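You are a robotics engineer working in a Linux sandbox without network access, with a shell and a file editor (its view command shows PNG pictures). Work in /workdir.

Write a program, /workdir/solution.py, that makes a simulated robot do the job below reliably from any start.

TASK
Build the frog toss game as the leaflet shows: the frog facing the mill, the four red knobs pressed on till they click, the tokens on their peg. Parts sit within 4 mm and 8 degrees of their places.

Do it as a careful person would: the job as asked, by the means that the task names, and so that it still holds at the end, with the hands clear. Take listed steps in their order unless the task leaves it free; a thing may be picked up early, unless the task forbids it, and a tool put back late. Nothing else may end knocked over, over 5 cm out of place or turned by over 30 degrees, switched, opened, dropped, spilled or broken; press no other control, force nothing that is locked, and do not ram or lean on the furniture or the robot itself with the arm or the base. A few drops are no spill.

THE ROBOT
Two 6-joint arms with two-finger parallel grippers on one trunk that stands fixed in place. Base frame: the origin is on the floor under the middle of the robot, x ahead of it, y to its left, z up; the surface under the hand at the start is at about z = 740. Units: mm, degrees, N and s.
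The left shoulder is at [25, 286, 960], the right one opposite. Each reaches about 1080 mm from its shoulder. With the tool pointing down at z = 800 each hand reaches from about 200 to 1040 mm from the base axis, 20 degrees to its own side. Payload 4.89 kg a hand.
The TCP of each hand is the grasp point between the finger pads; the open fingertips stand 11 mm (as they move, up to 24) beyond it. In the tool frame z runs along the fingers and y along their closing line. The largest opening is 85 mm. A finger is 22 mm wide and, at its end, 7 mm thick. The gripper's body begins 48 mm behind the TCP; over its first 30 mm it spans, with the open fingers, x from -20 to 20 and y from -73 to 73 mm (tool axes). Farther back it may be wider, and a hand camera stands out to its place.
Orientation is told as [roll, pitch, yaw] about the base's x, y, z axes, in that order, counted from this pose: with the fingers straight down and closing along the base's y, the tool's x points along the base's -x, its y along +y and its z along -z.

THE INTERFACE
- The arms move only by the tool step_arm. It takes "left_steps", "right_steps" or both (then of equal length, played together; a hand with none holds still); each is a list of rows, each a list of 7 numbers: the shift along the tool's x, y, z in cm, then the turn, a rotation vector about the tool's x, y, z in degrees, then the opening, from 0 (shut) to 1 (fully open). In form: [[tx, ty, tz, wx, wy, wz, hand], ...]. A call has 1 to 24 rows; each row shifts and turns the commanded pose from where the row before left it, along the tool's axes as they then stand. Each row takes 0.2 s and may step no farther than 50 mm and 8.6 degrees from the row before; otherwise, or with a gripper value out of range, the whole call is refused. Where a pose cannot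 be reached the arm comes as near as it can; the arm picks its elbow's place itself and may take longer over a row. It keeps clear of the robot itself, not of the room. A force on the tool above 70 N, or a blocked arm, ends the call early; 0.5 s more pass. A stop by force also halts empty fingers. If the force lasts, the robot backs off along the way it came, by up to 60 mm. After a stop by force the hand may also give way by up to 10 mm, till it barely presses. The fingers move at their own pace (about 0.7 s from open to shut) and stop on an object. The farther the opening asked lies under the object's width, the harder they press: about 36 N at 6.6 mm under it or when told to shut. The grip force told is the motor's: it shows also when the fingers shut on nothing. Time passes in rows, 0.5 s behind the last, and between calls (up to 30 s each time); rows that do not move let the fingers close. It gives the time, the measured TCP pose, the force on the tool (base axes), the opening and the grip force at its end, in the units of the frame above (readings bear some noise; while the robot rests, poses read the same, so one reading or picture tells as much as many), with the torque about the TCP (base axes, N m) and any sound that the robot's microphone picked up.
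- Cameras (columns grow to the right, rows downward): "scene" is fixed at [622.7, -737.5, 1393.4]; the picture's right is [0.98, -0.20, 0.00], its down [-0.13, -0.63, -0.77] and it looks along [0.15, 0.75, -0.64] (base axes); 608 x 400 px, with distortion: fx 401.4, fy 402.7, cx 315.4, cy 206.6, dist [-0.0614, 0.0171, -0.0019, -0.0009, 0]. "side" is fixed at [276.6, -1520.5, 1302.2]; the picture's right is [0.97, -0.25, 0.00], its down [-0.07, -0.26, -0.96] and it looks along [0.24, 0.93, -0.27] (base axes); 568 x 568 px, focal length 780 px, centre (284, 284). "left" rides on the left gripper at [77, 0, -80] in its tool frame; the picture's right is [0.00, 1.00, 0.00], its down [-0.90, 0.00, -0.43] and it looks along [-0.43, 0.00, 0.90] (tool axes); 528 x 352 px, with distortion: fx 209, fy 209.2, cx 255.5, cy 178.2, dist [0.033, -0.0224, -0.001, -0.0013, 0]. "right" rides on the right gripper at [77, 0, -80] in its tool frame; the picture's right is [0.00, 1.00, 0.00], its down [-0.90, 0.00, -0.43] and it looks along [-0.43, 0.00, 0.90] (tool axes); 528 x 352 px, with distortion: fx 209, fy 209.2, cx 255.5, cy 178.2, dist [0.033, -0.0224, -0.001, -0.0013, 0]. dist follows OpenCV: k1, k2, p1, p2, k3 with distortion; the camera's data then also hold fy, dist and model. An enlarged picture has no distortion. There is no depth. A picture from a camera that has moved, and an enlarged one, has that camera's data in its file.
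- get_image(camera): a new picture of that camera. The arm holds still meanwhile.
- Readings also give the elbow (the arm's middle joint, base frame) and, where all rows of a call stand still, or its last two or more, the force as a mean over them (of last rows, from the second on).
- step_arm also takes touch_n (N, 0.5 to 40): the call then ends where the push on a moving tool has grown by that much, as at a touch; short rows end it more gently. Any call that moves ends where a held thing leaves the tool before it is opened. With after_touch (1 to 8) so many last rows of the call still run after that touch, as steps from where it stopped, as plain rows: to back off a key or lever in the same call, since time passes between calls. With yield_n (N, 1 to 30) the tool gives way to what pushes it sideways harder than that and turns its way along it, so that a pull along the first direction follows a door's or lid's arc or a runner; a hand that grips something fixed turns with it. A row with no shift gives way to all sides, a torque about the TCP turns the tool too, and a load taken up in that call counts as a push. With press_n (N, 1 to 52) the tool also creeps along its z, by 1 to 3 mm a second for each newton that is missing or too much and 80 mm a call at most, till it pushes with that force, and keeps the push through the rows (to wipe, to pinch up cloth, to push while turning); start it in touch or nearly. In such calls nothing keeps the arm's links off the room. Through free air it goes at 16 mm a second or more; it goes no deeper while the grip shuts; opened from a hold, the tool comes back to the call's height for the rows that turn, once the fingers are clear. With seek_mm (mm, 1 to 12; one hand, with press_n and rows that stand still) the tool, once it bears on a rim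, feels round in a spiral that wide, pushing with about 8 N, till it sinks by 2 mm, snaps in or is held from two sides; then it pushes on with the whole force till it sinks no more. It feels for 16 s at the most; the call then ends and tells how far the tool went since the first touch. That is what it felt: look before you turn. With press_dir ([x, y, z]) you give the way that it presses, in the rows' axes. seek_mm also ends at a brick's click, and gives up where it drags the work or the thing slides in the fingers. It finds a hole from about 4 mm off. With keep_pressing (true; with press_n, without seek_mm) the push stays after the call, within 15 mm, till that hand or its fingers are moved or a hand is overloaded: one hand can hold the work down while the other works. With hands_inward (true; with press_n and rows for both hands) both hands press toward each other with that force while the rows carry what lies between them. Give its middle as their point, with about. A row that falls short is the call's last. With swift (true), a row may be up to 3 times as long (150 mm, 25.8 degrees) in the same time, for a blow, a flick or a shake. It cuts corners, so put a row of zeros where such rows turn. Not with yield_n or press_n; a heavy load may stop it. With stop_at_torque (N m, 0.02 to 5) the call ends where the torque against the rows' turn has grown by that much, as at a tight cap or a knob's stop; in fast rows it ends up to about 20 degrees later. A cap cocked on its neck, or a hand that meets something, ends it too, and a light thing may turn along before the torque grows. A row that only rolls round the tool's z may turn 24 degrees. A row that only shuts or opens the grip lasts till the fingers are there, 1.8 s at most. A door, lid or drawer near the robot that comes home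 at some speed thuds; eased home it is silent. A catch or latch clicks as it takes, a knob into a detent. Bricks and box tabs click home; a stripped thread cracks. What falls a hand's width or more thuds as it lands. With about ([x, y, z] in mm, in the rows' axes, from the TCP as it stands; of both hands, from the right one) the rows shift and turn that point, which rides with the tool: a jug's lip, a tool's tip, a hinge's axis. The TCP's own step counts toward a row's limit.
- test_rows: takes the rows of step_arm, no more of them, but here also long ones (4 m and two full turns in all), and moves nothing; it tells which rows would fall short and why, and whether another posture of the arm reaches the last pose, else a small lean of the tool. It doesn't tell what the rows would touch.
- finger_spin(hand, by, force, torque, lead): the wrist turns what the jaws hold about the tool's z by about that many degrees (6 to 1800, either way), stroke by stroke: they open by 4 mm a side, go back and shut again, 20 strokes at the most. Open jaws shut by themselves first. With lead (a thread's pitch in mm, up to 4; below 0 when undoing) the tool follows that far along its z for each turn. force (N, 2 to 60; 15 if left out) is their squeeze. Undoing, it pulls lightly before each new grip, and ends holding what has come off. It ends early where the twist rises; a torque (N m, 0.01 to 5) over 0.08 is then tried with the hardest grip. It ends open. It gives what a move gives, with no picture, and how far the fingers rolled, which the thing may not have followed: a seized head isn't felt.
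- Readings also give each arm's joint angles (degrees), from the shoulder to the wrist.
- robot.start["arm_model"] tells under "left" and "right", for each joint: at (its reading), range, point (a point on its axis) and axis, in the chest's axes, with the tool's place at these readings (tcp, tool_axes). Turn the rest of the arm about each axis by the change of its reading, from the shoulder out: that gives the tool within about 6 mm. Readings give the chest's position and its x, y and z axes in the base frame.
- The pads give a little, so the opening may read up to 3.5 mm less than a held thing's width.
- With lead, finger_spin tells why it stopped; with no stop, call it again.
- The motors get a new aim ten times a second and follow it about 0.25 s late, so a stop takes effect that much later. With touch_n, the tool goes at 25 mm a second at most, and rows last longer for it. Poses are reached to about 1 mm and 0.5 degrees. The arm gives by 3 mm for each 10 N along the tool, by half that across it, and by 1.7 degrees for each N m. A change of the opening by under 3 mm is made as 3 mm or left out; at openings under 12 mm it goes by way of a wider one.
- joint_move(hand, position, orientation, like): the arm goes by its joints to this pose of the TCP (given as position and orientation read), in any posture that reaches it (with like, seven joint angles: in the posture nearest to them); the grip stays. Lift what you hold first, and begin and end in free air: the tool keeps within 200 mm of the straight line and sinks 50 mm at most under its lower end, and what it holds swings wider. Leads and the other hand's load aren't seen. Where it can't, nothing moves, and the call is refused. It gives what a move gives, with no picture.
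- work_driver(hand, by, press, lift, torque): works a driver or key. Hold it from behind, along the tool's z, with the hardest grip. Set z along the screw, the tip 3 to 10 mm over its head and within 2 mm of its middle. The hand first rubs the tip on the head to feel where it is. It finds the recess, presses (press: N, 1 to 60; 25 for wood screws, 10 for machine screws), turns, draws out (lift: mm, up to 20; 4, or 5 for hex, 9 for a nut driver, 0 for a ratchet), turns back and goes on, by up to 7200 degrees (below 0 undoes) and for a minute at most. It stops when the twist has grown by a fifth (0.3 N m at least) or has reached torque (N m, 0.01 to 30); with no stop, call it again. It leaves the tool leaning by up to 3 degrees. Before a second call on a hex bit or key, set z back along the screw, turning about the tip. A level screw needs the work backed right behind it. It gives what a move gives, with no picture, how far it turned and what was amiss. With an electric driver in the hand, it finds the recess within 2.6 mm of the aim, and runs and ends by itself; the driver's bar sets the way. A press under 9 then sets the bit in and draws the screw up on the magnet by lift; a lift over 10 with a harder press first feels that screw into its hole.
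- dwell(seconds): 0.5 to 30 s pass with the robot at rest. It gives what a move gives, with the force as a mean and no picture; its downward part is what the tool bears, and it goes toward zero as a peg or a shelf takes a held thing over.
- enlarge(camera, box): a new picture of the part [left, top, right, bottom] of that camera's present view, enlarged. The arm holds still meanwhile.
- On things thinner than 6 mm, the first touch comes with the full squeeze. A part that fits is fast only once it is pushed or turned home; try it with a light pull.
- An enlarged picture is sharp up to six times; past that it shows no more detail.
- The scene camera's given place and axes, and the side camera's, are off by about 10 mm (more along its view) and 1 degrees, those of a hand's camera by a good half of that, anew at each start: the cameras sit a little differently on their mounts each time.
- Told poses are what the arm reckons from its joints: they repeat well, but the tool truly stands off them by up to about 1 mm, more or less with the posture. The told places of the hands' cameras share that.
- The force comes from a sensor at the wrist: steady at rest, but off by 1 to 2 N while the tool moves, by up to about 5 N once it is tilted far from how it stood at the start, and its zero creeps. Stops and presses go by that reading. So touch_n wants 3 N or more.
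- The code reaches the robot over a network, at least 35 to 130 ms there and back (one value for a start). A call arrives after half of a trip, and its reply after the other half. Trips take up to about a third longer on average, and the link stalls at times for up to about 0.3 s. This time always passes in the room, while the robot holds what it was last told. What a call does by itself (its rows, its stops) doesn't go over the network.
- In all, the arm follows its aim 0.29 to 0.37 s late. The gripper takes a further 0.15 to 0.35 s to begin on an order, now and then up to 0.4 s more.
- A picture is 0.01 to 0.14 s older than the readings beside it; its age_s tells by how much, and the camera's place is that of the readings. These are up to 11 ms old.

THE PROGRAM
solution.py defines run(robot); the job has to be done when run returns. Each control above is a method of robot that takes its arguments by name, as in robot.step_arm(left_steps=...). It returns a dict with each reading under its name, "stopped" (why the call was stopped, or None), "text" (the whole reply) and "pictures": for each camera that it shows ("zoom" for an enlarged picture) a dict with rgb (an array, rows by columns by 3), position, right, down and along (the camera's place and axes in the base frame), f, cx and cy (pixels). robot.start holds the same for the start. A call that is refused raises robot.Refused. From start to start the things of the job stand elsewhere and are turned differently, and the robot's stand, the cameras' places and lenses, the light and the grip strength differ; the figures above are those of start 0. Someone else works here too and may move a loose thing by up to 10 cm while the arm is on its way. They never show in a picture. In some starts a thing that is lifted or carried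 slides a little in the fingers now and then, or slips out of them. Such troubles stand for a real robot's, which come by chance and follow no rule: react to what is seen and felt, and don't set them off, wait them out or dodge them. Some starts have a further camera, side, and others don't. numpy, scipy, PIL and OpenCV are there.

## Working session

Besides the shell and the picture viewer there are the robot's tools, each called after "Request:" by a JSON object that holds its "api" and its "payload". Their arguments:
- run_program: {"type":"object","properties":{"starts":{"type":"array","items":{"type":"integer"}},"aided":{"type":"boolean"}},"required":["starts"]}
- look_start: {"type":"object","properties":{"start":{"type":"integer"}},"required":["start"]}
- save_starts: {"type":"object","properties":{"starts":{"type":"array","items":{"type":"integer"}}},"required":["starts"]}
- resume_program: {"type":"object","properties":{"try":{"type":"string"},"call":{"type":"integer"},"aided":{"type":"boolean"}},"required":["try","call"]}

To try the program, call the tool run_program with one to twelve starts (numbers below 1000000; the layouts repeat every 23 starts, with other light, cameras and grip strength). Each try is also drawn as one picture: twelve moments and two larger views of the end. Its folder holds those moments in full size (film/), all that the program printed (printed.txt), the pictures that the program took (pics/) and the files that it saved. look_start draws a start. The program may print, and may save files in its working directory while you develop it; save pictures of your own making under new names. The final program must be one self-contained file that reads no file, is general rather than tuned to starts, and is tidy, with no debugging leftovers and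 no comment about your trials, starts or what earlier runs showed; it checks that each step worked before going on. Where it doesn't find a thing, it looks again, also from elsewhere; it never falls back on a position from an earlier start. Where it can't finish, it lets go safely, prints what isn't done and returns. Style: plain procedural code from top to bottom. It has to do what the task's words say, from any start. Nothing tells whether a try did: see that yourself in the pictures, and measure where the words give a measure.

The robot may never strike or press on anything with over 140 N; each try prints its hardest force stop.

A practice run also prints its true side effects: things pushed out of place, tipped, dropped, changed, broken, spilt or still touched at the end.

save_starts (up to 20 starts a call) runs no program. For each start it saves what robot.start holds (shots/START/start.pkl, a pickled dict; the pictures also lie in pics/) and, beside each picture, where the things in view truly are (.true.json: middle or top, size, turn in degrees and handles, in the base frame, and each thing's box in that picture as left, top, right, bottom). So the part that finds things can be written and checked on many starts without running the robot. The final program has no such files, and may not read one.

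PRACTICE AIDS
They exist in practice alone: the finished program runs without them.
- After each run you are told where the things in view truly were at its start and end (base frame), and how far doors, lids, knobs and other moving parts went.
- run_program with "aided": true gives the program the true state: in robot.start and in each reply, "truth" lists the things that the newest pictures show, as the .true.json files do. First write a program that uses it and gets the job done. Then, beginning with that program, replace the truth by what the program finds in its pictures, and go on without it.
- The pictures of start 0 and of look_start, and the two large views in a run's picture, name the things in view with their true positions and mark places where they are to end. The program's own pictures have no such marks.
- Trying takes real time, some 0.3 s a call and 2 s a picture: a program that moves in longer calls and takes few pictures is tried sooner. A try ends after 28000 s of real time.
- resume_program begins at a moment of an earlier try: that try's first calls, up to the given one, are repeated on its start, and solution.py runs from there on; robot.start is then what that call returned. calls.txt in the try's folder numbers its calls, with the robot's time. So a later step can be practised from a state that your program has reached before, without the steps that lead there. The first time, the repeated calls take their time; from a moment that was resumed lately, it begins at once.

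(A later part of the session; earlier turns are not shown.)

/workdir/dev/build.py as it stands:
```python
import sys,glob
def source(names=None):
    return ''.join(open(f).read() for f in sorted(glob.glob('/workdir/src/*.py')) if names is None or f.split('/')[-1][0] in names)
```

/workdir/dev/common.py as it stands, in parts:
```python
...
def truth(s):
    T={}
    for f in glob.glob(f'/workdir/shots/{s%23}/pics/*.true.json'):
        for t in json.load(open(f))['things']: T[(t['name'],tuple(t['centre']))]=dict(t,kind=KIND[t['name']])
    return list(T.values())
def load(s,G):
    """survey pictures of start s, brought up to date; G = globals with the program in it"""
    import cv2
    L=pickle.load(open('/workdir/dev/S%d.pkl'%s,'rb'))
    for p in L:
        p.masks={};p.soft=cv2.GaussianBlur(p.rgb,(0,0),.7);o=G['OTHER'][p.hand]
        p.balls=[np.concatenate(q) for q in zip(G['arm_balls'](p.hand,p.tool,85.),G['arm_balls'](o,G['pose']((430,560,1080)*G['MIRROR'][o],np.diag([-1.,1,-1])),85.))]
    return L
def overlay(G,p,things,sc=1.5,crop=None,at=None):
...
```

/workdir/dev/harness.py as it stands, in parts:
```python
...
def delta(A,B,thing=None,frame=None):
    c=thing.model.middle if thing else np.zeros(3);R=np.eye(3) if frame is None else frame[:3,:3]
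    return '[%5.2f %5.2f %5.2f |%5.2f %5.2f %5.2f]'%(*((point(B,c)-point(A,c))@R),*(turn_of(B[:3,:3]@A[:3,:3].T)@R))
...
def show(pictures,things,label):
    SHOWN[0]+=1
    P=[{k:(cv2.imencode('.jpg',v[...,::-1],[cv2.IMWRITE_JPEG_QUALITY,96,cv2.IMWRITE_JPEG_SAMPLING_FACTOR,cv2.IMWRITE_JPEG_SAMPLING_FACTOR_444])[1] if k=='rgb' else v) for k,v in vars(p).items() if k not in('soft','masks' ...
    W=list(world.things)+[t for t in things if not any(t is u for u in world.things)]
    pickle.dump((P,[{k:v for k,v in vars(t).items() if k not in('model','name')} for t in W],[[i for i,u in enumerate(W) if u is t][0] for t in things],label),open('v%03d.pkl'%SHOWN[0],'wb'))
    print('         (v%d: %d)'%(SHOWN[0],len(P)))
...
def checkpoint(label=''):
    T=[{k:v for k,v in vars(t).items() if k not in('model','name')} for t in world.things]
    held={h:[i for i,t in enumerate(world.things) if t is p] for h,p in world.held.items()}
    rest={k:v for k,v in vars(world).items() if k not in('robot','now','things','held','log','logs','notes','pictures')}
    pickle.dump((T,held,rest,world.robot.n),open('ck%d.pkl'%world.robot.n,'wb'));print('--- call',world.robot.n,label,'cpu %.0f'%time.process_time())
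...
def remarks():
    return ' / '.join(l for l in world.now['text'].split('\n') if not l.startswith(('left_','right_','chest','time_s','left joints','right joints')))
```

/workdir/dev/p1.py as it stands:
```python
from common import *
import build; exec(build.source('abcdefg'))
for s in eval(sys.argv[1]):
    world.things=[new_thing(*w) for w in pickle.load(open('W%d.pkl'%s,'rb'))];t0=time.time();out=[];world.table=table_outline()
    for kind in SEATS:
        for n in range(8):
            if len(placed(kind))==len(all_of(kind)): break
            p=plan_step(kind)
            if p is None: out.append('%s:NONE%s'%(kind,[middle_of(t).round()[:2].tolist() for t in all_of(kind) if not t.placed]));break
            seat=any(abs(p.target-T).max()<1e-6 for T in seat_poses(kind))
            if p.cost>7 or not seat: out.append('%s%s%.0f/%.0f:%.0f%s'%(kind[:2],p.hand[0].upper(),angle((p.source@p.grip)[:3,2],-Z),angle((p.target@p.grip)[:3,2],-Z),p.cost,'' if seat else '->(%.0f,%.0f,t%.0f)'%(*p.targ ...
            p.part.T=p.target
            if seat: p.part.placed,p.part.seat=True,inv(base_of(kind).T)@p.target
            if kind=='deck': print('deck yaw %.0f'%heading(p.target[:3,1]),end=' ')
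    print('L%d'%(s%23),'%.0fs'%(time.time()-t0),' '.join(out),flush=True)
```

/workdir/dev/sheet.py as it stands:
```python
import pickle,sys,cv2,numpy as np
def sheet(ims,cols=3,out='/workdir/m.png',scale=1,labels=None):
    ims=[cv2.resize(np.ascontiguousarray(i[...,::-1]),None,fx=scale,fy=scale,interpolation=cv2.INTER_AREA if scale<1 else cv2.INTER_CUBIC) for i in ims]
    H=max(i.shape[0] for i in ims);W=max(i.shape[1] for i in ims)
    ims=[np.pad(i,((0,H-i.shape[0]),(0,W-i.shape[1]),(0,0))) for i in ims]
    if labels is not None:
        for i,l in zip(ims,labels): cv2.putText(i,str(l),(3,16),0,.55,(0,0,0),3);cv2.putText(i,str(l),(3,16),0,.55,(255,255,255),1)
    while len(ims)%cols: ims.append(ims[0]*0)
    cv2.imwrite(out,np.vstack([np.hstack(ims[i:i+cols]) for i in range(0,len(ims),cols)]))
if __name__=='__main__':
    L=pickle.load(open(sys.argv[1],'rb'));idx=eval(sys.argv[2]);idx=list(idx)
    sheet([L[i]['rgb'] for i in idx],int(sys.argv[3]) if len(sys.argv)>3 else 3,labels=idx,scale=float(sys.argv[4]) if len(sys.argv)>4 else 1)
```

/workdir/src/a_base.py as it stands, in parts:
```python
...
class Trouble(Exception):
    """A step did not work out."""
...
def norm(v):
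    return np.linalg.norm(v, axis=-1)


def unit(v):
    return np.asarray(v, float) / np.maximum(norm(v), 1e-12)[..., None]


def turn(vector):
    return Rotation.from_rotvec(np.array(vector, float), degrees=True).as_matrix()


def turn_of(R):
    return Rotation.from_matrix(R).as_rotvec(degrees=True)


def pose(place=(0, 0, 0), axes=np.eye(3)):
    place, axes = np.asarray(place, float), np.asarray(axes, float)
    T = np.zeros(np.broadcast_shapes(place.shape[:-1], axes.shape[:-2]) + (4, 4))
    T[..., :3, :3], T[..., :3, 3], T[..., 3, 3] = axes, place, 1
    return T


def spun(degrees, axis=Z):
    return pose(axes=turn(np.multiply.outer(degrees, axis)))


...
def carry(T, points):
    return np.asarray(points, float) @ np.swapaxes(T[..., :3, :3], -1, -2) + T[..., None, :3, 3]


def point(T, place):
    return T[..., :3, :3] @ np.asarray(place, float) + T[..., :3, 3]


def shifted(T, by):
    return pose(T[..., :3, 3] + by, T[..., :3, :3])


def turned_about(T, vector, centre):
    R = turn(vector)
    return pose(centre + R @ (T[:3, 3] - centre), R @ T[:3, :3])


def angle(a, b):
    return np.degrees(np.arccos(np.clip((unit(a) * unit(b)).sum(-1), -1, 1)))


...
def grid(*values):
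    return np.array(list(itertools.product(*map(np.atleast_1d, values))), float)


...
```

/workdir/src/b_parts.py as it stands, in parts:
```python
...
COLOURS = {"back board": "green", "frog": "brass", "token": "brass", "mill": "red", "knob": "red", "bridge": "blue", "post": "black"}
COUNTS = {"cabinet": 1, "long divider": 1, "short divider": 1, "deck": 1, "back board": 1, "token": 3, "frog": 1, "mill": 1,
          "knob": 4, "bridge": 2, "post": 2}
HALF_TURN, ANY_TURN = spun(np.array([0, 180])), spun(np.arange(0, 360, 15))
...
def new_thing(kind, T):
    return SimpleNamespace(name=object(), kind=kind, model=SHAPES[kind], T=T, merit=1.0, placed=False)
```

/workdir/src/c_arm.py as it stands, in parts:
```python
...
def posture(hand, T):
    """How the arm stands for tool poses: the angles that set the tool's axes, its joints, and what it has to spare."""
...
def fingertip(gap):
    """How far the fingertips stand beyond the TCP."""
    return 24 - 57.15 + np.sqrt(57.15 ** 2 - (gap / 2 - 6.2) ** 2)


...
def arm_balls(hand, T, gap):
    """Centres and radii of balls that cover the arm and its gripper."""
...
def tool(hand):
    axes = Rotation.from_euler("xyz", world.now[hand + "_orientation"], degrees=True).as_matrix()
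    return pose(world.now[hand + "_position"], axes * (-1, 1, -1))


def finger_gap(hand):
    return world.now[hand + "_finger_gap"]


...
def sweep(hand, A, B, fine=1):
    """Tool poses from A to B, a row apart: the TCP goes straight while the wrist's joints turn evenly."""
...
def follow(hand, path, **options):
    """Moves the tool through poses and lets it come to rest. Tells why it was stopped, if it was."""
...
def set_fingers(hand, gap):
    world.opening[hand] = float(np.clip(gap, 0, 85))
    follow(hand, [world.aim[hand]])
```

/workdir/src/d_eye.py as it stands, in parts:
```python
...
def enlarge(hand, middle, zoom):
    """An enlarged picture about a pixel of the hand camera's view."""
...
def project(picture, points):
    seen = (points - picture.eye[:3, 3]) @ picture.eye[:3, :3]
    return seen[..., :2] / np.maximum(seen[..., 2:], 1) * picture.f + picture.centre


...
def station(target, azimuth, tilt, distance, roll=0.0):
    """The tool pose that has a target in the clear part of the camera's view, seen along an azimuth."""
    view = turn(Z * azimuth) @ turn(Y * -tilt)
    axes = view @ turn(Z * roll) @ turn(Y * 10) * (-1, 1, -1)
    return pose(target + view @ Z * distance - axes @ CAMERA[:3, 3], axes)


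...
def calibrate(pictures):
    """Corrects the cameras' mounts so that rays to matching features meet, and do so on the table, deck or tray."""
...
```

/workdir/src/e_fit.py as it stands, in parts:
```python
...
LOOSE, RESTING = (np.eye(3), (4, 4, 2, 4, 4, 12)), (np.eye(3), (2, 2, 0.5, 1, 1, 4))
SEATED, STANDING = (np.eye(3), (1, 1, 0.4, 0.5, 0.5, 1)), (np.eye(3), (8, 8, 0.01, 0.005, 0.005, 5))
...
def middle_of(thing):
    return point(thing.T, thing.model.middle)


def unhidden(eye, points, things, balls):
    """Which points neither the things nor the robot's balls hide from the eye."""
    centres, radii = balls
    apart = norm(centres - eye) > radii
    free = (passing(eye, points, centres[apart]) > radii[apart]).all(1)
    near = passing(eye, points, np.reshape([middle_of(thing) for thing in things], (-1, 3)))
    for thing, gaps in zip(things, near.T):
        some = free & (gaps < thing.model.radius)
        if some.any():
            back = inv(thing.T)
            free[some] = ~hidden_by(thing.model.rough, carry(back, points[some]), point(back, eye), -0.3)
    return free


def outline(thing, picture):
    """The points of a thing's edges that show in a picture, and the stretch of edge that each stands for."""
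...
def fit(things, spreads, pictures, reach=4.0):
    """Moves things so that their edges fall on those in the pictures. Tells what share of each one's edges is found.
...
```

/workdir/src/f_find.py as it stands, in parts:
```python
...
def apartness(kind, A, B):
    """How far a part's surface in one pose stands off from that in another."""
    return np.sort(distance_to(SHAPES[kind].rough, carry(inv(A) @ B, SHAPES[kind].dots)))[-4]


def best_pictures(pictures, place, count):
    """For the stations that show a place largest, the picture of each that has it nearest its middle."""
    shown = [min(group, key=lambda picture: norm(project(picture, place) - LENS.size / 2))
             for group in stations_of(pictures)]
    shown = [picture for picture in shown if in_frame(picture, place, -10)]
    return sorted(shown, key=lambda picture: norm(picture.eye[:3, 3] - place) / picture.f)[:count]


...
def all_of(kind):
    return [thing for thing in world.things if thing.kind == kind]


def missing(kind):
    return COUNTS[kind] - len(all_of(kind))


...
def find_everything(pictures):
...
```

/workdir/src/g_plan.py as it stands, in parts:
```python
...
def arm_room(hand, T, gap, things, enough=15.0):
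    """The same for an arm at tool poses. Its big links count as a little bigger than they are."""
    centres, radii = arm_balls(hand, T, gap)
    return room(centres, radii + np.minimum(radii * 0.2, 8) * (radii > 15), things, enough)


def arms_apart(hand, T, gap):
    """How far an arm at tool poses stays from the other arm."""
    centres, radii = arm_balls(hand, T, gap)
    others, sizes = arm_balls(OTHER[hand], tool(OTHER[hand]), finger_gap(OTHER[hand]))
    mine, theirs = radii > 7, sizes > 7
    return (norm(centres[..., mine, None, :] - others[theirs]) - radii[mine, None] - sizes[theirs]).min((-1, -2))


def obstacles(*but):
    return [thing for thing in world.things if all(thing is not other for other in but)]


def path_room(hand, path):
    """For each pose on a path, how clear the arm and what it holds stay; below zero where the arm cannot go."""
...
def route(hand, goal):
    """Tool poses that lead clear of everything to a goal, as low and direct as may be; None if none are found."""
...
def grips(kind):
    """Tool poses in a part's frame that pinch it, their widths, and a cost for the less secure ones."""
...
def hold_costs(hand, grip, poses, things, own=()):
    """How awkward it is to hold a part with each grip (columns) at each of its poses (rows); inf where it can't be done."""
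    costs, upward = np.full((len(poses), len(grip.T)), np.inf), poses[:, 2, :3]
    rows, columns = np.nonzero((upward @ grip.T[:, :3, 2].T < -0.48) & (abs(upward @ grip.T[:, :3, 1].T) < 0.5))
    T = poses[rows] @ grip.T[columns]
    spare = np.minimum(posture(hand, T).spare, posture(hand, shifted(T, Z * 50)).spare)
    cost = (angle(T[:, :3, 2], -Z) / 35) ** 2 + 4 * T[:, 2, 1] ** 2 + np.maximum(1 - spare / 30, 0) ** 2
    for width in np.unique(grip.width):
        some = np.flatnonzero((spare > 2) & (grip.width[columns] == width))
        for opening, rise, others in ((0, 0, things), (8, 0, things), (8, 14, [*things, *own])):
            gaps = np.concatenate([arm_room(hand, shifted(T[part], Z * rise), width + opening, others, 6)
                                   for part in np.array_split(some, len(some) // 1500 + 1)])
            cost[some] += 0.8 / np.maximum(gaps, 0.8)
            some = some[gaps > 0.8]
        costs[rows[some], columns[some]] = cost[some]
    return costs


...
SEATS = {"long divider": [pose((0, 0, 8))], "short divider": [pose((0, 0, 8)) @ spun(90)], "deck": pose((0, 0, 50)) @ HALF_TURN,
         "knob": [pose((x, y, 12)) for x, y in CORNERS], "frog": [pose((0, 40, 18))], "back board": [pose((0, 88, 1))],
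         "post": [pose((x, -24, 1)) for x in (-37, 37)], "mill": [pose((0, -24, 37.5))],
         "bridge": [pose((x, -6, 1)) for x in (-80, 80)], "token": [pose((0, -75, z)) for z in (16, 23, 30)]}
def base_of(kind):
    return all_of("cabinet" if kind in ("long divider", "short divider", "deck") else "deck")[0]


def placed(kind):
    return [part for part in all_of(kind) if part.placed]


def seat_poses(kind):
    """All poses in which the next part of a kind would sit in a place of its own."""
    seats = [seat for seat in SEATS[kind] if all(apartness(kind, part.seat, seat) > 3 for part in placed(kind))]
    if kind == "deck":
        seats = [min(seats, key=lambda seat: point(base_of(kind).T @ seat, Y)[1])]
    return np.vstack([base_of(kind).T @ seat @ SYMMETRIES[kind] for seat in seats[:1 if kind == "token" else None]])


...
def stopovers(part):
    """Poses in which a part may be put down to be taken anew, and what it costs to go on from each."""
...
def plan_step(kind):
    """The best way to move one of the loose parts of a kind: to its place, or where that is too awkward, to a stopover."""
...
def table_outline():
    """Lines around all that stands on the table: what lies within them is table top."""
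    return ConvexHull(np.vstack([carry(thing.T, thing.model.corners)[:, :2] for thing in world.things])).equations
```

```bash
cd /workdir; cat > src/h_act.py <<'E'


# ---------------------------------------------------------------- moving

PARKED = {hand: pose((430, 560, 1080) * MIRROR[hand], np.diag([-1, 1, -1])) for hand in HANDS}


def carry_along():
    """Keeps held parts with their hands, and set parts with the game."""
    for hand, part in world.held.items():
        if part:
            part.T = tool(hand) @ part.grip
    for deck in placed("deck"):
        all_of("cabinet")[0].T = deck.T @ inv(deck.seat)
    for part in world.things:
        if part.placed:
            part.T = base_of(part.kind).T @ part.seat


def lose(part, why):
    """Gives up what was known of a part's place; it will be looked for around there."""
    world.things.remove(part)
    world.doubts.append(middle_of(part))
    world.held = {hand: None if held is part else held for hand, held in world.held.items()}
    raise Trouble(f"the {part.kind} {why}")


def move(hand, path, **options):
    stopped = follow(hand, path, **options)
    carry_along()
    for holder, part in world.held.items():
        if part and ("left the tool" in str(stopped) or finger_gap(holder) < 1.5):
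            note("lost at", tool(holder)[:3, 3], stopped, finger_gap(holder), "since taken %.0f s" % (world.now["time_s"] - world.taken))
            lose(part, "has slipped out of the fingers")
    return stopped


def go(hand, T, **options):
    return move(hand, sweep(hand, tool(hand), T), **options)


def lower(hand, T, step, force=4):
    """Goes straight to a pose, so many mm a row, till something is touched. Tells whether it was."""
    count = int(norm(T[:3, 3] - tool(hand)[:3, 3]) / step + 1)
    return bool(move(hand, pose(np.linspace(world.aim[hand][:3, 3], T[:3, 3], count + 1)[1:], T[:3, :3]), touch_n=force))


def rise(hand, height):
    """Goes up by so much, drawing in toward the shoulder if the arm needs that."""
    inward = unit((SHOULDER * MIRROR[hand] - tool(hand)[:3, 3]) * (1, 1, 0))
    goals = shifted(tool(hand), Z * height + np.outer((0, 8, 20), inward))
    go(hand, goals[(posture(hand, goals).spare > 0).argmax()])


def travel(hand, goal):
    path = route(hand, goal)
    if path is None and not world.held[OTHER[hand]] and route(OTHER[hand], PARKED[OTHER[hand]]) is not None:
        park(OTHER[hand])
        path = route(hand, goal)
    if path is None:
        world.failed.append(goal)
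        raise Trouble(f"the {hand} arm finds no clear way")
    stopped = move(hand, path)
    if stopped:
        world.doubts.append(tool(hand)[:3, 3])
        raise Trouble(f"the {hand} arm was stopped on its way: {stopped}")


def park(hand):
    if norm(tool(hand)[:3, 3] - PARKED[hand][:3, 3]) > 10:
        travel(hand, PARKED[hand])


# ---------------------------------------------------------------- looking

def preview(hand, T):
    """What is known of the picture that a hand's camera would take from a tool pose."""
    balls = zip(arm_balls(hand, T, finger_gap(hand)), arm_balls(OTHER[hand], tool(OTHER[hand]), finger_gap(OTHER[hand])))
    return SimpleNamespace(eye=T @ world.mount[hand], f=LENS.f, centre=LENS.centre, rgb=np.empty(LENS.size[::-1]),
                           balls=[np.concatenate(part) for part in balls])


def look_at(hand, points, detail=2.6):
    """Pictures by a hand's camera that cover some points with about so many pixels to the mm."""
    view = preview(hand, tool(hand))
    pixels = project(view, points)
    low, high = (pixels.min(0) - 10).clip(0, LENS.size - 10), (pixels.max(0) + 10).clip(10, LENS.size)
    zoom = np.clip(detail * norm(points.mean(0) - view.eye[:3, 3]) / LENS.f, 1, 5)
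    tiles = np.ceil((high - low) / LENS.size * zoom - 0.1).astype(int).clip(1)
    size = (high - low) / tiles
    return [enlarge(hand, low + (tile + 0.5) * size, min((LENS.size / size).min(), 6)) for tile in grid(*map(range, tiles))]


def look_with_both(part, base):
    """Pictures by both cameras of a part and of what it goes onto."""
    near = np.vstack([dots_of(part), dots_of(part) - Z * 20])
    if part.model.radius > 70:
        return [picture for hand in HANDS for picture in look_at(hand, np.vstack([near, dots_of(base)]))]
    return [picture for hand in HANDS for picture in look_at(hand, near) + look_at(hand, dots_of(base), 1.2)]


def insight(thing, picture):
    """How firmly the edges that a picture can show pin a thing down: an information matrix for its shift and turn."""
    points, stretches = outline(thing, picture)
    back = picture.eye[:3, 3] - points
    across = np.cross(unit(back), stretches)
    slopes = unit(across) * (200 / (norm(back) + 100))[:, None]
    rows = np.c_[slopes, np.cross(points - middle_of(thing), slopes) / thing.model.radius]
    return rows.T * norm(across) @ rows / thing.model.radius


def clear_stations(hand, tools):
    """Which tool poses a hand can take with room to spare."""
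    clear = posture(hand, tools).spare > 5
    clear[clear] = arm_room(hand, tools[clear], finger_gap(hand), world.things, 30) > 22
    clear[clear] = arms_apart(hand, tools[clear], finger_gap(hand)) > 40
    return clear


def watch(hand, things, pictures=()):
    """Takes a hand's camera to where it adds the most to what some pictures show of things."""
    thing = things[0]
    choices = grid(np.arange(0, 360, 20), (20, 38, 54, 68), np.array([150, 210, 290, 380]) + thing.model.radius, (0, -90, 90, 180))
    tools = np.array([station(middle_of(thing), *choice) for choice in choices])
    effort, nearest = choices[:, 2] + abs(choices[:, 3]) / 4 - posture(hand, tools).spare.clip(0, 30), {}
    for k in sorted(np.flatnonzero(clear_stations(hand, tools)), key=effort.__getitem__):
        nearest.setdefault(tuple(choices[k, :2]), tools[k])
    known = [0.02 * np.eye(6) + sum(insight(thing, picture) for picture in pictures) for thing in things]

    def doubt(T):
        return sum(np.trace(inv(before + insight(thing, preview(hand, T)))) for thing, before in zip(things, known))

    for T in sorted(nearest.values(), key=doubt)[:8]:
        if route(hand, T) is not None:
            return travel(hand, T)
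    note("no place to watch from")


SURVEY = [(880, 100, 0, 45, 560), (680, 440, 80, 35, 430), (620, 230, 140, 20, 330), (890, 150, 0, 15, 380),
          (830, 150, -75, 35, 430), (670, 40, -135, 30, 480), (620, 330, 0, 20, 290)]


def stations_around(hand, place):
    """Tool poses from which a hand's camera sees a place from different sides."""
    stations = []
    for azimuth in np.array([-150, -75, 0, 75]) * MIRROR[hand][1] + world.chance.uniform(-25, 25):
        tools = np.array([station(place, azimuth, *choice) for choice in grid((30, 18, 45), (300, 380), (0, -90, 90))])
        stations += list(tools[clear_stations(hand, tools)][:1])
    return stations


def survey(near=None):
    """Pictures from stations of both hands: of the whole table, or of what is near a place."""
    pictures = []
    for hand in HANDS:
        park(OTHER[hand])
        side = MIRROR[hand][1]
        stations = [station(np.array([x, side * y, TABLE]), side * azimuth, *rest) for x, y, azimuth, *rest in SURVEY]
        for goal in stations if near is None else stations_around(hand, np.array([*near[:2], TRAY])):
            if route(hand, goal) is not None:
                travel(hand, goal)
                pictures += [enlarge(hand, middle, 2.8) for middle in grid((100, 260, 420), (62, 165))]
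    return pictures


def take_stock(pictures):
    """Brings what is known of all parts up to date with some pictures."""
    for part in [part for part in world.things if part.kind in COLOURS and not part.placed]:
        views, before = best_pictures(pictures, middle_of(part), 6), part.T
        if sum(len(outline(part, view)[0]) > 25 for view in views) > 2 and fit([part], [LOOSE], views, 2.5)[0] < 0.35:
            note("gone:", part.kind, middle_of(part))
            world.things.remove(part)
    known = list(world.things)  # dev
    find_everything(pictures)
    note("stock", [(t.kind, middle_of(t).round().tolist(), round(angle(t.T[:3, 2], Z)), round(float(t.merit), 2)) for t in world.things if t not in known], "missing", [k for k in COUNTS if missing(k)])
    show(pictures if any(map(missing, COUNTS)) else [], [t for t in world.things if t not in known], "stock")


# ---------------------------------------------------------------- taking and putting down

def widest_opening(hand, T, width, things):
    """The opening, at most 24 mm more than a part's width, that leaves the fingers the most room at a pose."""
    openings = np.minimum(width + np.array([5, 8, 12, 17, 24]), 85)
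    gaps = [min(arm_room(hand, np.array([T, shifted(T, Z * 14)]), opening, things).min(), (opening - width) / 2) for opening in openings]
    return openings[np.argmax(gaps)]


def headroom(part, T):
    """How far a tool has to rise from a pose to be clear of a part."""
    return max(dots_of(part)[:, 2].max() - T[2, 3], 0) + 45


def take(plan):
    """Looks at a part from close by, grips it and lifts it."""
    hand, part, grasp = plan.hand, plan.part, plan.source @ plan.grip
    part.T, pictures = plan.source, []
    park(OTHER[hand])
    world.opening[hand] = widest_opening(hand, grasp, plan.width, obstacles(part))
    for last in (False, True):
        travel(hand, shifted(grasp, Z * headroom(part, grasp)))
        part.T, pictures = plan.source, pictures + look_at(hand, dots_of(part))
        found = fit([part], [RESTING], pictures, 3)[0]
        note("hover", part.kind, hand, "found %.2f" % found, delta(plan.source, part.T, part), "open", world.opening[hand])
        show(pictures, [part], "hover")
        if found > 0.55 or last:
            break
        watch(hand, [part], pictures)
        pictures = look_at(hand, dots_of(part))
    if found < 0.4:
        lose(part, "is not where it was")
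    grasp = part.T @ plan.grip
    go(hand, shifted(grasp, Z * (headroom(part, grasp) - 20)))
    lower(hand, grasp, 4, 5)
    if tool(hand)[2, 3] < grasp[2, 3] + 2:
        set_fingers(hand, 0)
    note("shut gap %.1f of %.1f" % (finger_gap(hand), plan.width), delta(grasp, tool(hand)), world.now[hand + "_wrist_force"])
    if not -4 < finger_gap(hand) - plan.width < 1.5:
        world.failed.append(grasp)
        set_fingers(hand, widest_opening(hand, grasp, max(plan.width, finger_gap(hand)), obstacles(part)))
        rise(hand, headroom(part, grasp))
        lose(part, "could not be gripped")
    part.grip, part.width = shifted(inv(plan.grip), (inv(tool(hand)) @ grasp)[:3, 3] * (1, 0, 1)), plan.width
    world.held[hand] = part
    world.taken = world.now["time_s"]  # dev
    rise(hand, 45)


def let_go(hand):
    part = world.held[hand]
    set_fingers(hand, widest_opening(hand, tool(hand), part.width, obstacles(part)))
    world.held[hand] = None
    rise(hand, headroom(part, tool(hand)))


def put_down(hand, T):
    """Sets the held part down on the table at a pose."""
    part = world.held[hand]
    travel(hand, shifted(T, Z * 25) @ inv(part.grip))
    lower(hand, shifted(T, -Z * 3) @ inv(part.grip), 1.5)
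    note("put down", delta(T, part.T))
    part.T = T
    let_go(hand)


def put_away(hand):
    """Sets the held part down wherever its grip allows."""
    part = world.held[hand]
    poses, extra = stopovers(part)
    costs = hold_costs(hand, SimpleNamespace(T=inv(part.grip)[None], width=np.array([part.width])), poses, obstacles(part))[:, 0]
    if not (costs < np.inf).any():
        raise Trouble(f"there is no place to put the {part.kind} down")
    put_down(hand, poses[(costs + extra).argmin()])


# ---------------------------------------------------------------- setting a part in its place

DEPTHS = {"long divider": 42, "short divider": 42, "deck": 23, "knob": 11, "frog": 12, "back board": 11, "post": 11, "mill": 9,
          "bridge": 11, "token": 30}


def measure(hand, base):
    """Looks how the held part sits in the fingers and where its base stands."""
    part, T = world.held[hand], tool(hand)
    pictures, before, results = look_with_both(part, base), (part.T, base.T), []
    pinch = point(T, Z * (fingertip(part.width) - 8))
    for pitch in (0, -5, 5, -12, 12, -22, 22):
        part.T, base.T = turned_about(before[0], T[:3, 1] * pitch, pinch), before[1]
        for reach in (6, 3, 1.5):
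            found = fit([part, base], [(T[:3, :3], (1.5, 0.4, 1.5, 0.7, 4, 0.7)), STANDING], pictures, reach)
        results.append((found[0] - 0.03 * bool(pitch), found, part.T, base.T))
        if max(result[0] for result in results) > 0.62:
            break
    _, found, part.T, base.T = max(results, key=lambda result: result[0])
    note("look", found.round(2), len(results), "part", delta(before[0], part.T, part, T), "base", delta(before[1], base.T, base))
    show(pictures, [part, base], "over")
    if found.min() < 0.35:
        part.T, base.T = before
        world.doubts.append(middle_of(base))
        raise Trouble(f"the {(part, base)[found.argmin()].kind} is not seen where it should be")
    part.grip = inv(T) @ part.T
    carry_along()


def foot_offset(part, T):
    """How far the foot of a part lies from where it would at another pose: sideways at the most, and upward at the most."""
    foot = part.model.corners[part.model.corners[:, 2] < part.model.low[2] + 2.1]
    foot = np.array([-37 * X, 37 * X]) if part.kind == "mill" else np.zeros((1, 3)) if part.kind in ("knob", "token") else foot
    offsets = carry(part.T, foot) - carry(T, foot)
    return norm(offsets[:, :2]).max(), offsets[:, 2].max()


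def line_up(hand, T):
    """Brings the held part to a pose. The arm's steps are coarse, so it comes up to it anew till it is close."""
    part = world.held[hand]
    goal = T @ inv(part.grip)
    go(hand, goal)
    for count in range(8):
        if norm((part.T - T)[:2, 3]) < 0.2 + 0.03 * count:
            break
        move(hand, [shifted(goal, (2, 2, 2)), goal])


def set_in(hand, seat):
    """Lowers the held part into its place, with the other hand's camera looking on."""
    part = world.held[hand]
    base, depth = base_of(part.kind), DEPTHS[part.kind] - (seat[2, 3] - 16 if part.kind == "token" else 0)

    def above(height):
        return shifted(base.T @ seat, Z * height)

    def tool_above(height):
        return above(height) @ inv(part.grip)

    travel(hand, tool_above(depth + 14))
    views = []
    for attempt in range(6):
        if attempt % 2 == 0:
            watch(OTHER[hand], [part, base], [preview(hand, tool(hand)), *views])
            views.append(preview(OTHER[hand], tool(OTHER[hand])))
            measure(hand, base)
        for _ in range(3):
            if path_room(hand, np.array([tool_above(depth + 5)]))[0] < -1.5 or arm_room(hand, tool_above(0), part.width, obstacles(part)) < -1:
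                raise Trouble(f"the {part.kind} sits askew in the fingers")
            go(hand, tool_above(depth + 5))
            before = inv(base.T) @ part.T
            measure(hand, base)
            if foot_offset(part, base.T @ before)[0] < 0.6:
                break
        line_up(hand, above(depth + 2))
        note("lined", delta(above(depth + 2), part.T), "foot %.2f" % foot_offset(part, above(0))[0])
        touched = lower(hand, tool_above(depth - 5), 1)
        note("entry", attempt, touched, delta(above(depth), part.T), world.now[hand + "_wrist_force"])
        if not touched and part.model.radius > 70:
            measure(hand, base)
            touched = foot_offset(part, above(depth - 5))[1] > 2.5
        if touched and attempt and "divider" not in part.kind:
            move(hand, [tool(hand)], press_n=10, seek_mm=2, press_dir=(-tool(hand)[2, :3]).tolist())
            note("seek", delta(above(depth), part.T), remarks()[:150])
            touched = part.T[2, 3] > above(depth - 3)[2, 3]
        if not touched:
            touched = lower(hand, shifted(world.aim[hand], Z * (above(-1)[2, 3] - part.T[2, 3])), 1.5, 6)
            note("down", touched, delta(above(0), part.T), world.now[hand + "_wrist_force"])
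            measure(hand, base)
            note("foot", np.round(foot_offset(part, above(0)), 1))
            if foot_offset(part, above(0))[1] < (6.5 if part.kind == "knob" else 2.5):
                return let_go(hand)
        rise(hand, max(depth + 6 + above(0)[2, 3] - part.T[2, 3], 6))
    world.failed.append(tool_above(0))
    raise Trouble(f"the {part.kind} does not go in")


def confirm(part, seat):
    """Looks whether a part that was let go sits in its place."""
    base = base_of(part.kind)
    part.T = base.T @ seat
    pictures = look_with_both(part, base)
    found = fit([part, base], [(np.eye(3), (1, 1, 3, 3, 3, 3)), STANDING], pictures, 3)[0]
    note("SET", part.kind, "%.2f" % found, delta(base.T @ seat, part.T, part, base.T), np.round(foot_offset(part, base.T @ seat), 1))
    show(pictures, [part, base], "set")
    if found < 0.35 or max(foot_offset(part, base.T @ seat)) > (5 if part.kind == "knob" else 2.5):
        lose(part, "does not sit in its place")
    part.placed, part.seat = True, seat
    carry_along()


def press(knob):
    """Presses a knob on with the shut fingertips till it clicks."""
    top, choices = point(knob.T, Z * 25), []
    for hand in HANDS:
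        leaning = turn(np.cross(unit((top - SHOULDER * MIRROR[hand]) * (1, 1, 0)), Z) * np.array([[0], [10], [20]]))
        tools = pose(top, (leaning[:, None] @ (ANY_TURN @ spun(180, Y))[:, :3, :3]).reshape(-1, 3, 3)) @ pose(-Z * fingertip(0))
        spare = np.minimum(posture(hand, shifted(tools, Z * 50)).spare, 10 * arm_room(hand, tools, 0, obstacles(knob)))
        efforts = angle(tools[:, :3, 2], -Z) + norm(turn_of(tools[:, :3, :3] @ tool(hand)[:3, :3].T)) / 30 - spare.clip(None, 30)
        choices.append((efforts.min() + norm(tool(hand)[:3, 3] - top) / 50, hand, tools[efforts.argmin()]))
    _, hand, goal = min(choices, key=lambda choice: choice[0])
    world.opening[hand] = 0
    travel(hand, shifted(goal, Z * 40))
    go(hand, shifted(goal, Z * 12))
    lower(hand, shifted(goal, -Z * 3), 2)
    note("knob touch", hand, delta(goal, tool(hand)))
    for force in (20, 35, 52):
        move(hand, [tool(hand)] * 4, press_n=force, press_dir=(-tool(hand)[2, :3]).tolist())
        knob.clicked = "snap" in str(world.now.get("heard"))
        if knob.clicked:
            break
    note("pressed", force, knob.clicked, delta(goal, tool(hand)))
    rise(hand, 70)
    if not knob.clicked:
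        raise Trouble("the knob has not clicked")
E
cat > src/i_task.py <<'E'


# ---------------------------------------------------------------- the job

NEEDS = {"long divider": (), "short divider": ("long divider",), "deck": ("short divider",), "mill": ("deck", "post")}


def done(kind):
    return sum(kind != "knob" or part.clicked for part in placed(kind))


def free_hands():
    """After a trouble: backs off, and puts down what is still held."""
    for hand in HANDS:
        if path_room(hand, tool(hand)[None])[0] < 10:
            rise(hand, 40)
        if world.held[hand]:
            put_away(hand)


def adopt(kind):
    """Counts parts as set that are seen to sit in their places already."""
    for part in all_of(kind):
        seats = seat_poses(kind) if not part.placed else []
        for T in seats[np.argsort(-np.einsum("nij,ij->n", seats[:, :3, :3], part.T[:3, :3]))] if len(seats) else []:
            if not part.placed and max(foot_offset(part, T)) < (5 if kind == "knob" else 2.5) and apartness(kind, T, part.T) < 5:
                part.placed, part.seat = True, inv(base_of(kind).T) @ T
                note("adopted", kind)


def advance(kind):
    """Does one step toward setting all parts of a kind."""
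    free_hands()
    while world.doubts:
        take_stock(survey(world.doubts.pop()))
    if len(all_of(kind)) == len(placed(kind)) < COUNTS[kind]:
        take_stock(survey())
    adopt(kind)
    if len(placed(kind)) == done(kind) < COUNTS[kind]:
        checkpoint(kind)
        plan = plan_step(kind)
        if not plan:
            raise Trouble(f"no {kind} is seen that a hand can take")
        to_seat = plan.target[2, 3] > TABLE + 7 and min(abs(plan.target - T).max() for T in seat_poses(kind)) < 0.01
        note("PLAN", kind, plan.hand, to_seat, "cost %.1f width %.0f tilts %.0f %.0f" % (plan.cost, plan.width, angle((plan.source @ plan.grip)[:3, 2], -Z), angle((plan.target @ plan.grip)[:3, 2], -Z)), middle_of(plan.part).round())
        seat = inv(base_of(kind).T) @ plan.target
        take(plan)
        if to_seat:
            set_in(plan.hand, seat)
            confirm(plan.part, seat)
        else:
            put_down(plan.hand, plan.target)
    for knob in placed("knob"):
        if not knob.clicked:
            press(knob)


def build():
    pictures = survey()
    calibrate(pictures)
    take_stock(pictures)
    world.table = table_outline()
    for kind in SEATS:
        troubles = 0
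        while done(kind) < COUNTS[kind] and troubles < 4 + COUNTS[kind] and all(done(k) == COUNTS[k] for k in NEEDS.get(kind, ["deck"])):
            try:
                advance(kind)
                troubles += 0.25
            except Trouble as trouble:
                note("TROUBLE", trouble)
                troubles += 1


def run(robot):
    vars(world).update(robot=robot, now=robot.start, things=[], doubts=[], failed=[], chance=np.random.default_rng(0),
                       opening=dict.fromkeys(HANDS, 85.0), mount=dict.fromkeys(HANDS, CAMERA), held=dict.fromkeys(HANDS))
    world.aim = {hand: tool(hand) for hand in HANDS}
    build()
    free_hands()
    for hand in HANDS:
        park(hand)
    print("Not done:", [kind for kind in SEATS if done(kind) < COUNTS[kind]])
E
python - <<'E'
def sub(f,a,b):
    s=open(f).read(); assert s.count(a)==1,(f,a); open(f,'w').write(s.replace(a,b))
sub('/workdir/src/b_parts.py','placed=False)','placed=False, clicked=False)')
sub('/workdir/src/e_fit.py','def unhidden(','def dots_of(thing):\n    return carry(thing.T, thing.model.dots)\n\n\ndef unhidden(')
sub('/workdir/src/g_plan.py','''    for width in np.unique(grip.width):''','''    for other in world.failed:
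        cost += 4 * ((norm(T[:, :2, 3] - other[:2, 3]) < 20) & (abs(T[:, :3, 1] @ other[:3, 1]) > 0.9) & (T[:, :3, 2] @ other[:3, 2] > 0.95))
    for width in np.unique(grip.width):''')
sub('/workdir/dev/p1.py','out=[];','out=[];world.failed=[];')
E
cat /tmp/bash_jobs.1000/49f457153162/stdout | tail -24
```

```text
start 36 L13 24s missing [] weakest [(1.0, 'back board'), (1.0, 'cabinet'), (1.0, 'deck')]
start 37 L14 32s missing [] weakest [(0.89, 'frog'), (1.0, 'back board'), (1.0, 'cabinet')]
start 38 L15 26s missing [] weakest [(1.0, 'back board'), (1.0, 'cabinet'), (1.0, 'deck')]
start 39 L16 27s missing [] weakest [(1.0, 'back board'), (1.0, 'cabinet'), (1.0, 'deck')]
start 40 L17 35s missing [] weakest [(0.89, 'knob'), (0.91, 'frog'), (1.0, 'back board')]
start 42 L19 31s missing [] weakest [(0.94, 'knob'), (0.95, 'post'), (1.0, 'back board')]
start 44 L21 27s missing [] weakest [(0.99, 'frog'), (1.0, 'back board'), (1.0, 'cabinet')]
start 45 L22 27s missing [] weakest [(1.0, 'back board'), (1.0, 'cabinet'), (1.0, 'deck')]
start 48 L2 29s missing [] weakest [(0.97, 'post'), (1.0, 'back board'), (1.0, 'cabinet')]
start 57 L11 27s missing [] weakest [(1.0, 'back board'), (1.0, 'cabinet'), (1.0, 'deck')]
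start 23 L0 20s missing [] weakest [(1.0, 'back board'), (1.0, 'cabinet'), (1.0, 'deck')]
start 24 L1 22s missing [] weakest [(0.95, 'frog'), (1.0, 'back board'), (1.0, 'cabinet')]
start 25 L2 25s missing [] weakest [(0.91, 'frog'), (1.0, 'back board'), (1.0, 'cabinet')]
start 26 L3 21s missing [] weakest [(0.97, 'frog'), (1.0, 'back board'), (1.0, 'cabinet')]
start 27 L4 25s missing [] weakest [(0.94, 'post'), (0.98, 'post'), (1.0, 'back board')]
start 28 L5 26s missing [] weakest [(0.98, 'frog'), (1.0, 'back board'), (1.0, 'cabinet')]
 knob [790.7 -17.3 748.8] d 0.5 tilt 93/88 yaw -2/11.0 low 739.2 <<<
start 29 L6 25s missing [] weakest [(0.92, 'frog'), (1.0, 'back board'), (1.0, 'cabinet')]
start 30 L7 26s missing [] weakest [(1.0, 'back board'), (1.0, 'cabinet'), (1.0, 'deck')]
start 31 L8 26s missing [] weakest [(0.99, 'frog'), (1.0, 'back board'), (1.0, 'cabinet')]
start 32 L9 26s missing [] weakest [(0.94, 'frog'), (1.0, 'back board'), (1.0, 'cabinet')]
start 33 L10 32s missing [] weakest [(0.9, 'post'), (0.92, 'frog'), (0.92, 'post')]
 knob [ 677.1 -403.3  748. ] d 1.6 tilt 84/88 yaw -45/133.0 low 737.7 <<<
start 34 L11 30s missing [] weakest [(0.97, 'frog'), (1.0, 'back board'), (1.0, 'cabinet')]
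```

```bash
sleep 200; cd /workdir/dev; cat o1.txt o2.txt; ps aux | grep p1.py | head -3
```

```text
deck yaw -95 L13 49s knR8/8:12->(703,-321,t88) frog:NONE[[670.0, 71.0]] poL3/0:13->(718,390,t90)
deck yaw -28 L14 35s knR5/8:12->(709,-423,t88) frog:NONE[[1074.0, -189.0]]
deck yaw -172 L15 37s knR0/0:8->(600,30,t0) poL1/0:12->(658,340,t90)
deck yaw -111 L16 36s knR1/8:12->(679,-3,t88) brR30/30:9->(670,-10,t0)
deck yaw -92 L17 47s knR25/33:15->(641,373,t88) knob:NONE[[825.0, 590.0]] frR14/15:8->(570,150,t0) poR45/45:11->(570,150,t0) brL15/15:26->(533,120,t90) brL0/0:25->(579,72,t90) brR45/45:11->(550,89,t0)
deck yaw -105 L19 62s knR44/45:7 knL8/8:12->(715,399,t88) knL19/8:13->(715,399,t88)
deck yaw -111 L21 29s knR45/45:7 knob:NONE[[585.0, -225.0]]
deck yaw -93 L22 43s knR9/8:12->(677,261,t88) knL7/8:13->(677,261,t88) frR0/0:7->(680,140,t0) poR45/45:11->(670,270,t0) brR45/45:11->(660,149,t0)
deck yaw -83 L2 46s knR42/45:7 knR38/33:16->(733,-321,t88) poR45/45:10->(640,30,t0) brL15/15:6->(730,380,t0) brR30/30:27->(611,48,t90) brL0/0:25->(639,-4,t90) brL0/0:25->(639,-4,t90) brL0/0:25->(639,-4,t90) brL0/0:25->(639,-4,t90) brL0/0:25->(639,-4,t90)
deck yaw -0 L11 93s knL1/8:12->(645,409,t88) knL6/8:12->(645,409,t88) knL9/15:13->(645,409,t88) frog:NONE[[999.0, -86.0]] post:NONE[[898.0, 154.0]]
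deck yaw -171 L0 40s knR6/8:12->(615,279,t88)
deck yaw -177 L1 32s knL9/8:12->(685,349,t88)
deck yaw -83 L2 46s knR42/45:7 knob:NONE[[665.0, -306.0]] poR45/45:10->(640,30,t0) brL15/15:6->(730,390,t0) brR30/30:27->(611,48,t90) brL0/0:25->(639,-4,t90) brL0/0:25->(639,-4,t90) brL0/0:25->(639,-4,t90) brL0/0:25->(639,-4,t90) brL0/0:25->(639,-4,t90)
deck yaw -4 L3 37s knR12/8:12->(738,-408,t88)
deck yaw -71 L4 32s knR43/45:7
deck yaw -77 L5 37s knL7/8:12->(631,283,t88)
deck yaw -17 L6 30s knR44/45:7
deck yaw -1 L7 29s knL43/45:7 knR45/45:7
deck yaw -79 L8 60s knR43/45:7 knL3/8:12->(595,379,t88) frL6/6:25->(558,96,t100) frL26/34:24->(561,135,t41) frL26/15:8->(610,410,t0) brL15/15:26->(541,118,t90) brL0/0:25->(541,118,t90) brL0/0:25->(541,118,t90) brL0/0:25->(541,118,t90) brL0/0:25->(541,118,t90) brL0/0:25->(541,118,t90) brL0/0:25->(541,118,t90)
deck yaw -0 L9 30s knL44/45:7 frR17/43:14->(723,390,t47) baR45/45:8 post:NONE[[950.0, 58.0]]
deck yaw -178 L10 37s knR24/60:8
deck yaw -0 L11 94s knL6/8:12->(645,409,t88) knL4/8:12->(645,409,t88) knL11/15:13->(645,409,t88) frog:NONE[[998.0, -87.0]] post:NONE[[897.0, 153.0]]
agent     5943  0.0  0.0   4320  2660 ?        S    23:39   0:00 grep p1.py
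```

```bash
cd /workdir/dev; python - <<'E'
from common import *
for s in range(23):
    T=truth(s);g=lambda k:[t for t in T if t['kind']==k][0]
    print(s,[(g(k)['yaw'],g(k)['centre'][:2]) for k in('cabinet','deck','back board')])
print(truth(0)[0])
E
ls /workdir/pics | head -30; ls /workdir/runs/008_start4/ | head
```

```text
0 [(-81.0, [714.0, 96.0]), (-80.0, [632.0, 419.0]), (-90.0, [835.0, -205.0])]
1 [(-87.0, [721.0, 148.0]), (-71.0, [741.0, 481.0]), (-91.0, [929.0, -191.0])]
2 [(7.0, [796.0, 177.0]), (97.0, [751.0, 481.0]), (-90.0, [935.0, -155.0])]
3 [(86.0, [685.0, 114.0]), (90.0, [674.0, 411.0]), (-90.0, [835.0, -255.0])]
4 [(-161.0, [669.0, 139.0]), (5.0, [643.0, 410.0]), (-90.0, [835.0, -155.0])]
5 [(13.0, [758.0, 125.0]), (-106.0, [694.0, 422.0]), (-88.0, [890.0, -191.0])]
6 [(-107.0, [676.0, 90.0]), (-89.0, [672.0, 425.0]), (-90.0, [885.0, -205.0])]
7 [(89.0, [737.0, 130.0]), (-91.0, [687.0, 423.0]), (-90.0, [885.0, -155.0])]
8 [(11.0, [733.0, 226.0]), (-104.0, [644.0, 521.0]), (-90.0, [835.0, -105.0])]
9 [(-90.0, [815.0, 172.0]), (-95.0, [746.0, 480.0]), (-90.0, [935.0, -155.0])]
10 [(-88.0, [635.0, 122.0]), (-80.0, [651.0, 414.0]), (-89.0, [826.0, -206.0])]
11 [(-90.0, [761.0, 211.0]), (-75.0, [689.0, 496.0]), (-91.0, [877.0, -95.0])]
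12 [(178.0, [656.0, 267.0]), (-82.0, [636.0, 571.0]), (-90.0, [835.0, -55.0])]
13 [(175.0, [741.0, 214.0]), (-94.0, [653.0, 567.0]), (-90.0, [835.0, -155.0])]
14 [(-118.0, [722.0, 64.0]), (-93.0, [701.0, 390.0]), (-89.0, [865.0, -241.0])]
15 [(-82.0, [780.0, 157.0]), (-88.0, [702.0, 492.0]), (-90.0, [885.0, -155.0])]
16 [(159.0, [764.0, 122.0]), (-5.0, [743.0, 428.0]), (-90.0, [935.0, -205.0])]
17 [(-2.0, [740.0, 188.0]), (3.0, [635.0, 525.0]), (-90.0, [835.0, -105.0])]
18 [(165.0, [671.0, 134.0]), (77.0, [638.0, 419.0]), (-90.0, [835.0, -155.0])]
19 [(-15.0, [659.0, 233.0]), (-94.0, [666.0, 594.0]), (-90.0, [835.0, -55.0])]
20 [(-9.0, [817.0, 176.0]), (-85.0, [740.0, 487.0]), (-90.0, [935.0, -155.0])]
21 [(159.0, [811.0, 101.0]), (90.0, [704.0, 440.0]), (-90.0, [885.0, -205.0])]
22 [(178.0, [853.0, 295.0]), (-88.0, [769.0, 559.0]), (-90.0, [935.0, -55.0])]
{'name': 'green game cabinet', 'centre': [714.0, 96.0, 776.0], 'size': [240.0, 200.0, 73.0], 'yaw': -81.0, 'tilt': 0, 'foot_top_z': [740.0, 813.0], 'box': [145, 122, 297, 246], 'kind': 'cabinet'}
calls.txt
film
film.png
log.pkl
pics
printed.txt
solution.py
```

```bash
cd /workdir/dev; cat > p2.py <<'E'
from common import *
import build; exec(build.source('abcdefg'))
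ims=[];lab=[]
for s,at in eval(sys.argv[1]):
    world.things=[new_thing(*w) for w in pickle.load(open('W%d.pkl'%s,'rb'))];world.failed=[]
    t=min(world.things,key=lambda t:norm(middle_of(t)[:2]-at));L=load(s,globals())
    for p in best_pictures(L,middle_of(t),2): ims.append(overlay(globals(),p,[t],1,230));lab.append('%d %s'%(s,t.kind))
    for k in SEATS:
        if k==t.kind: break
        world.things=[u for u in world.things if u.kind!=k]
    G=grips(t.kind);T=((t.T@SYMMETRIES[t.kind])[:,None]@G.T).reshape(-1,4,4);W=np.tile(G.width,len(SYMMETRIES[t.kind]))
    k=(T[:,2,2]<-.3)&(abs(T[:,2,1])<.75);T,W=T[k],W[k];out=[]
    for h in HANDS:
        sp=np.minimum(posture(h,T).spare,posture(h,shifted(T,Z*50)).spare)
        for w in np.unique(W):
            k=(W==w)&(sp>2)
            if k.any():
                g=np.min([arm_room(h,T[k],w+o,obstacles(t),6) for o in(0,8)],0);j=g.argmax();out.append('%s w%.0f n%d gap %.1f tilt %.0f yz %.2f'%(h[0],w,k.sum(),g.max(),angle(T[k][j,:3,2],-Z),T[k][j,2,1]))
    print(s,t.kind,middle_of(t).round(),'tilt %.0f'%angle(t.T[:3,2],Z),len(G.T),out)
sheet(ims,6,labels=lab)
E
OMP_NUM_THREADS=1 python p2.py "[(36,(670,71)),(37,(1074,-189)),(40,(825,590)),(44,(585,-225)),(25,(665,-306)),(57,(999,-86)),(57,(898,154)),(32,(950,58))]"
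```

```text
36 frog [670.  71. 756.] tilt 135 1620 ['l w39 n184 gap 6.0 tilt 37 yz -0.54', 'l w41 n346 gap -5.0 tilt 35 yz -0.46', 'r w39 n136 gap 6.0 tilt 37 yz -0.54', 'r w41 n192 gap -11.3 tilt 28 yz -0.46']
37 frog [1074. -189.  767.] tilt 2 1620 ['r w41 n94 gap -15.2 tilt 43 yz -0.03']
40 knob [825. 590. 755.] tilt 86 1728 ['l w19 n3492 gap -5.6 tilt 35 yz 0.56', 'l w25 n5760 gap -1.4 tilt 20 yz 0.08']
44 knob [ 585. -225.  753.] tilt 0 1728 ['l w19 n7184 gap -2.3 tilt 15 yz -0.00', 'r w19 n8930 gap -2.3 tilt 15 yz -0.00']
25 knob [ 665. -306.  749.] tilt 86 1728 ['l w19 n1776 gap -1.1 tilt 35 yz 0.41', 'r w19 n5232 gap -0.6 tilt 21 yz -0.16', 'r w25 n5184 gap -0.2 tilt 25 yz 0.07']
57 frog [999. -86. 757.] tilt 135 1620 ['l w39 n24 gap -9.9 tilt 40 yz 0.52', 'r w39 n74 gap -5.8 tilt 40 yz 0.52']
57 post [898. 154. 762.] tilt 0 2782 ['l w12 n412 gap 6.0 tilt 0 yz 0.00', 'l w16 n740 gap 6.0 tilt 0 yz 0.00', 'r w16 n256 gap 5.3 tilt 30 yz 0.00']
32 post [950.  58. 762.] tilt 0 2782 ['l w12 n308 gap 0.1 tilt 15 yz 0.00', 'l w16 n344 gap -5.5 tilt 45 yz -0.00', 'r w12 n140 gap -0.8 tilt 30 yz 0.00']
```

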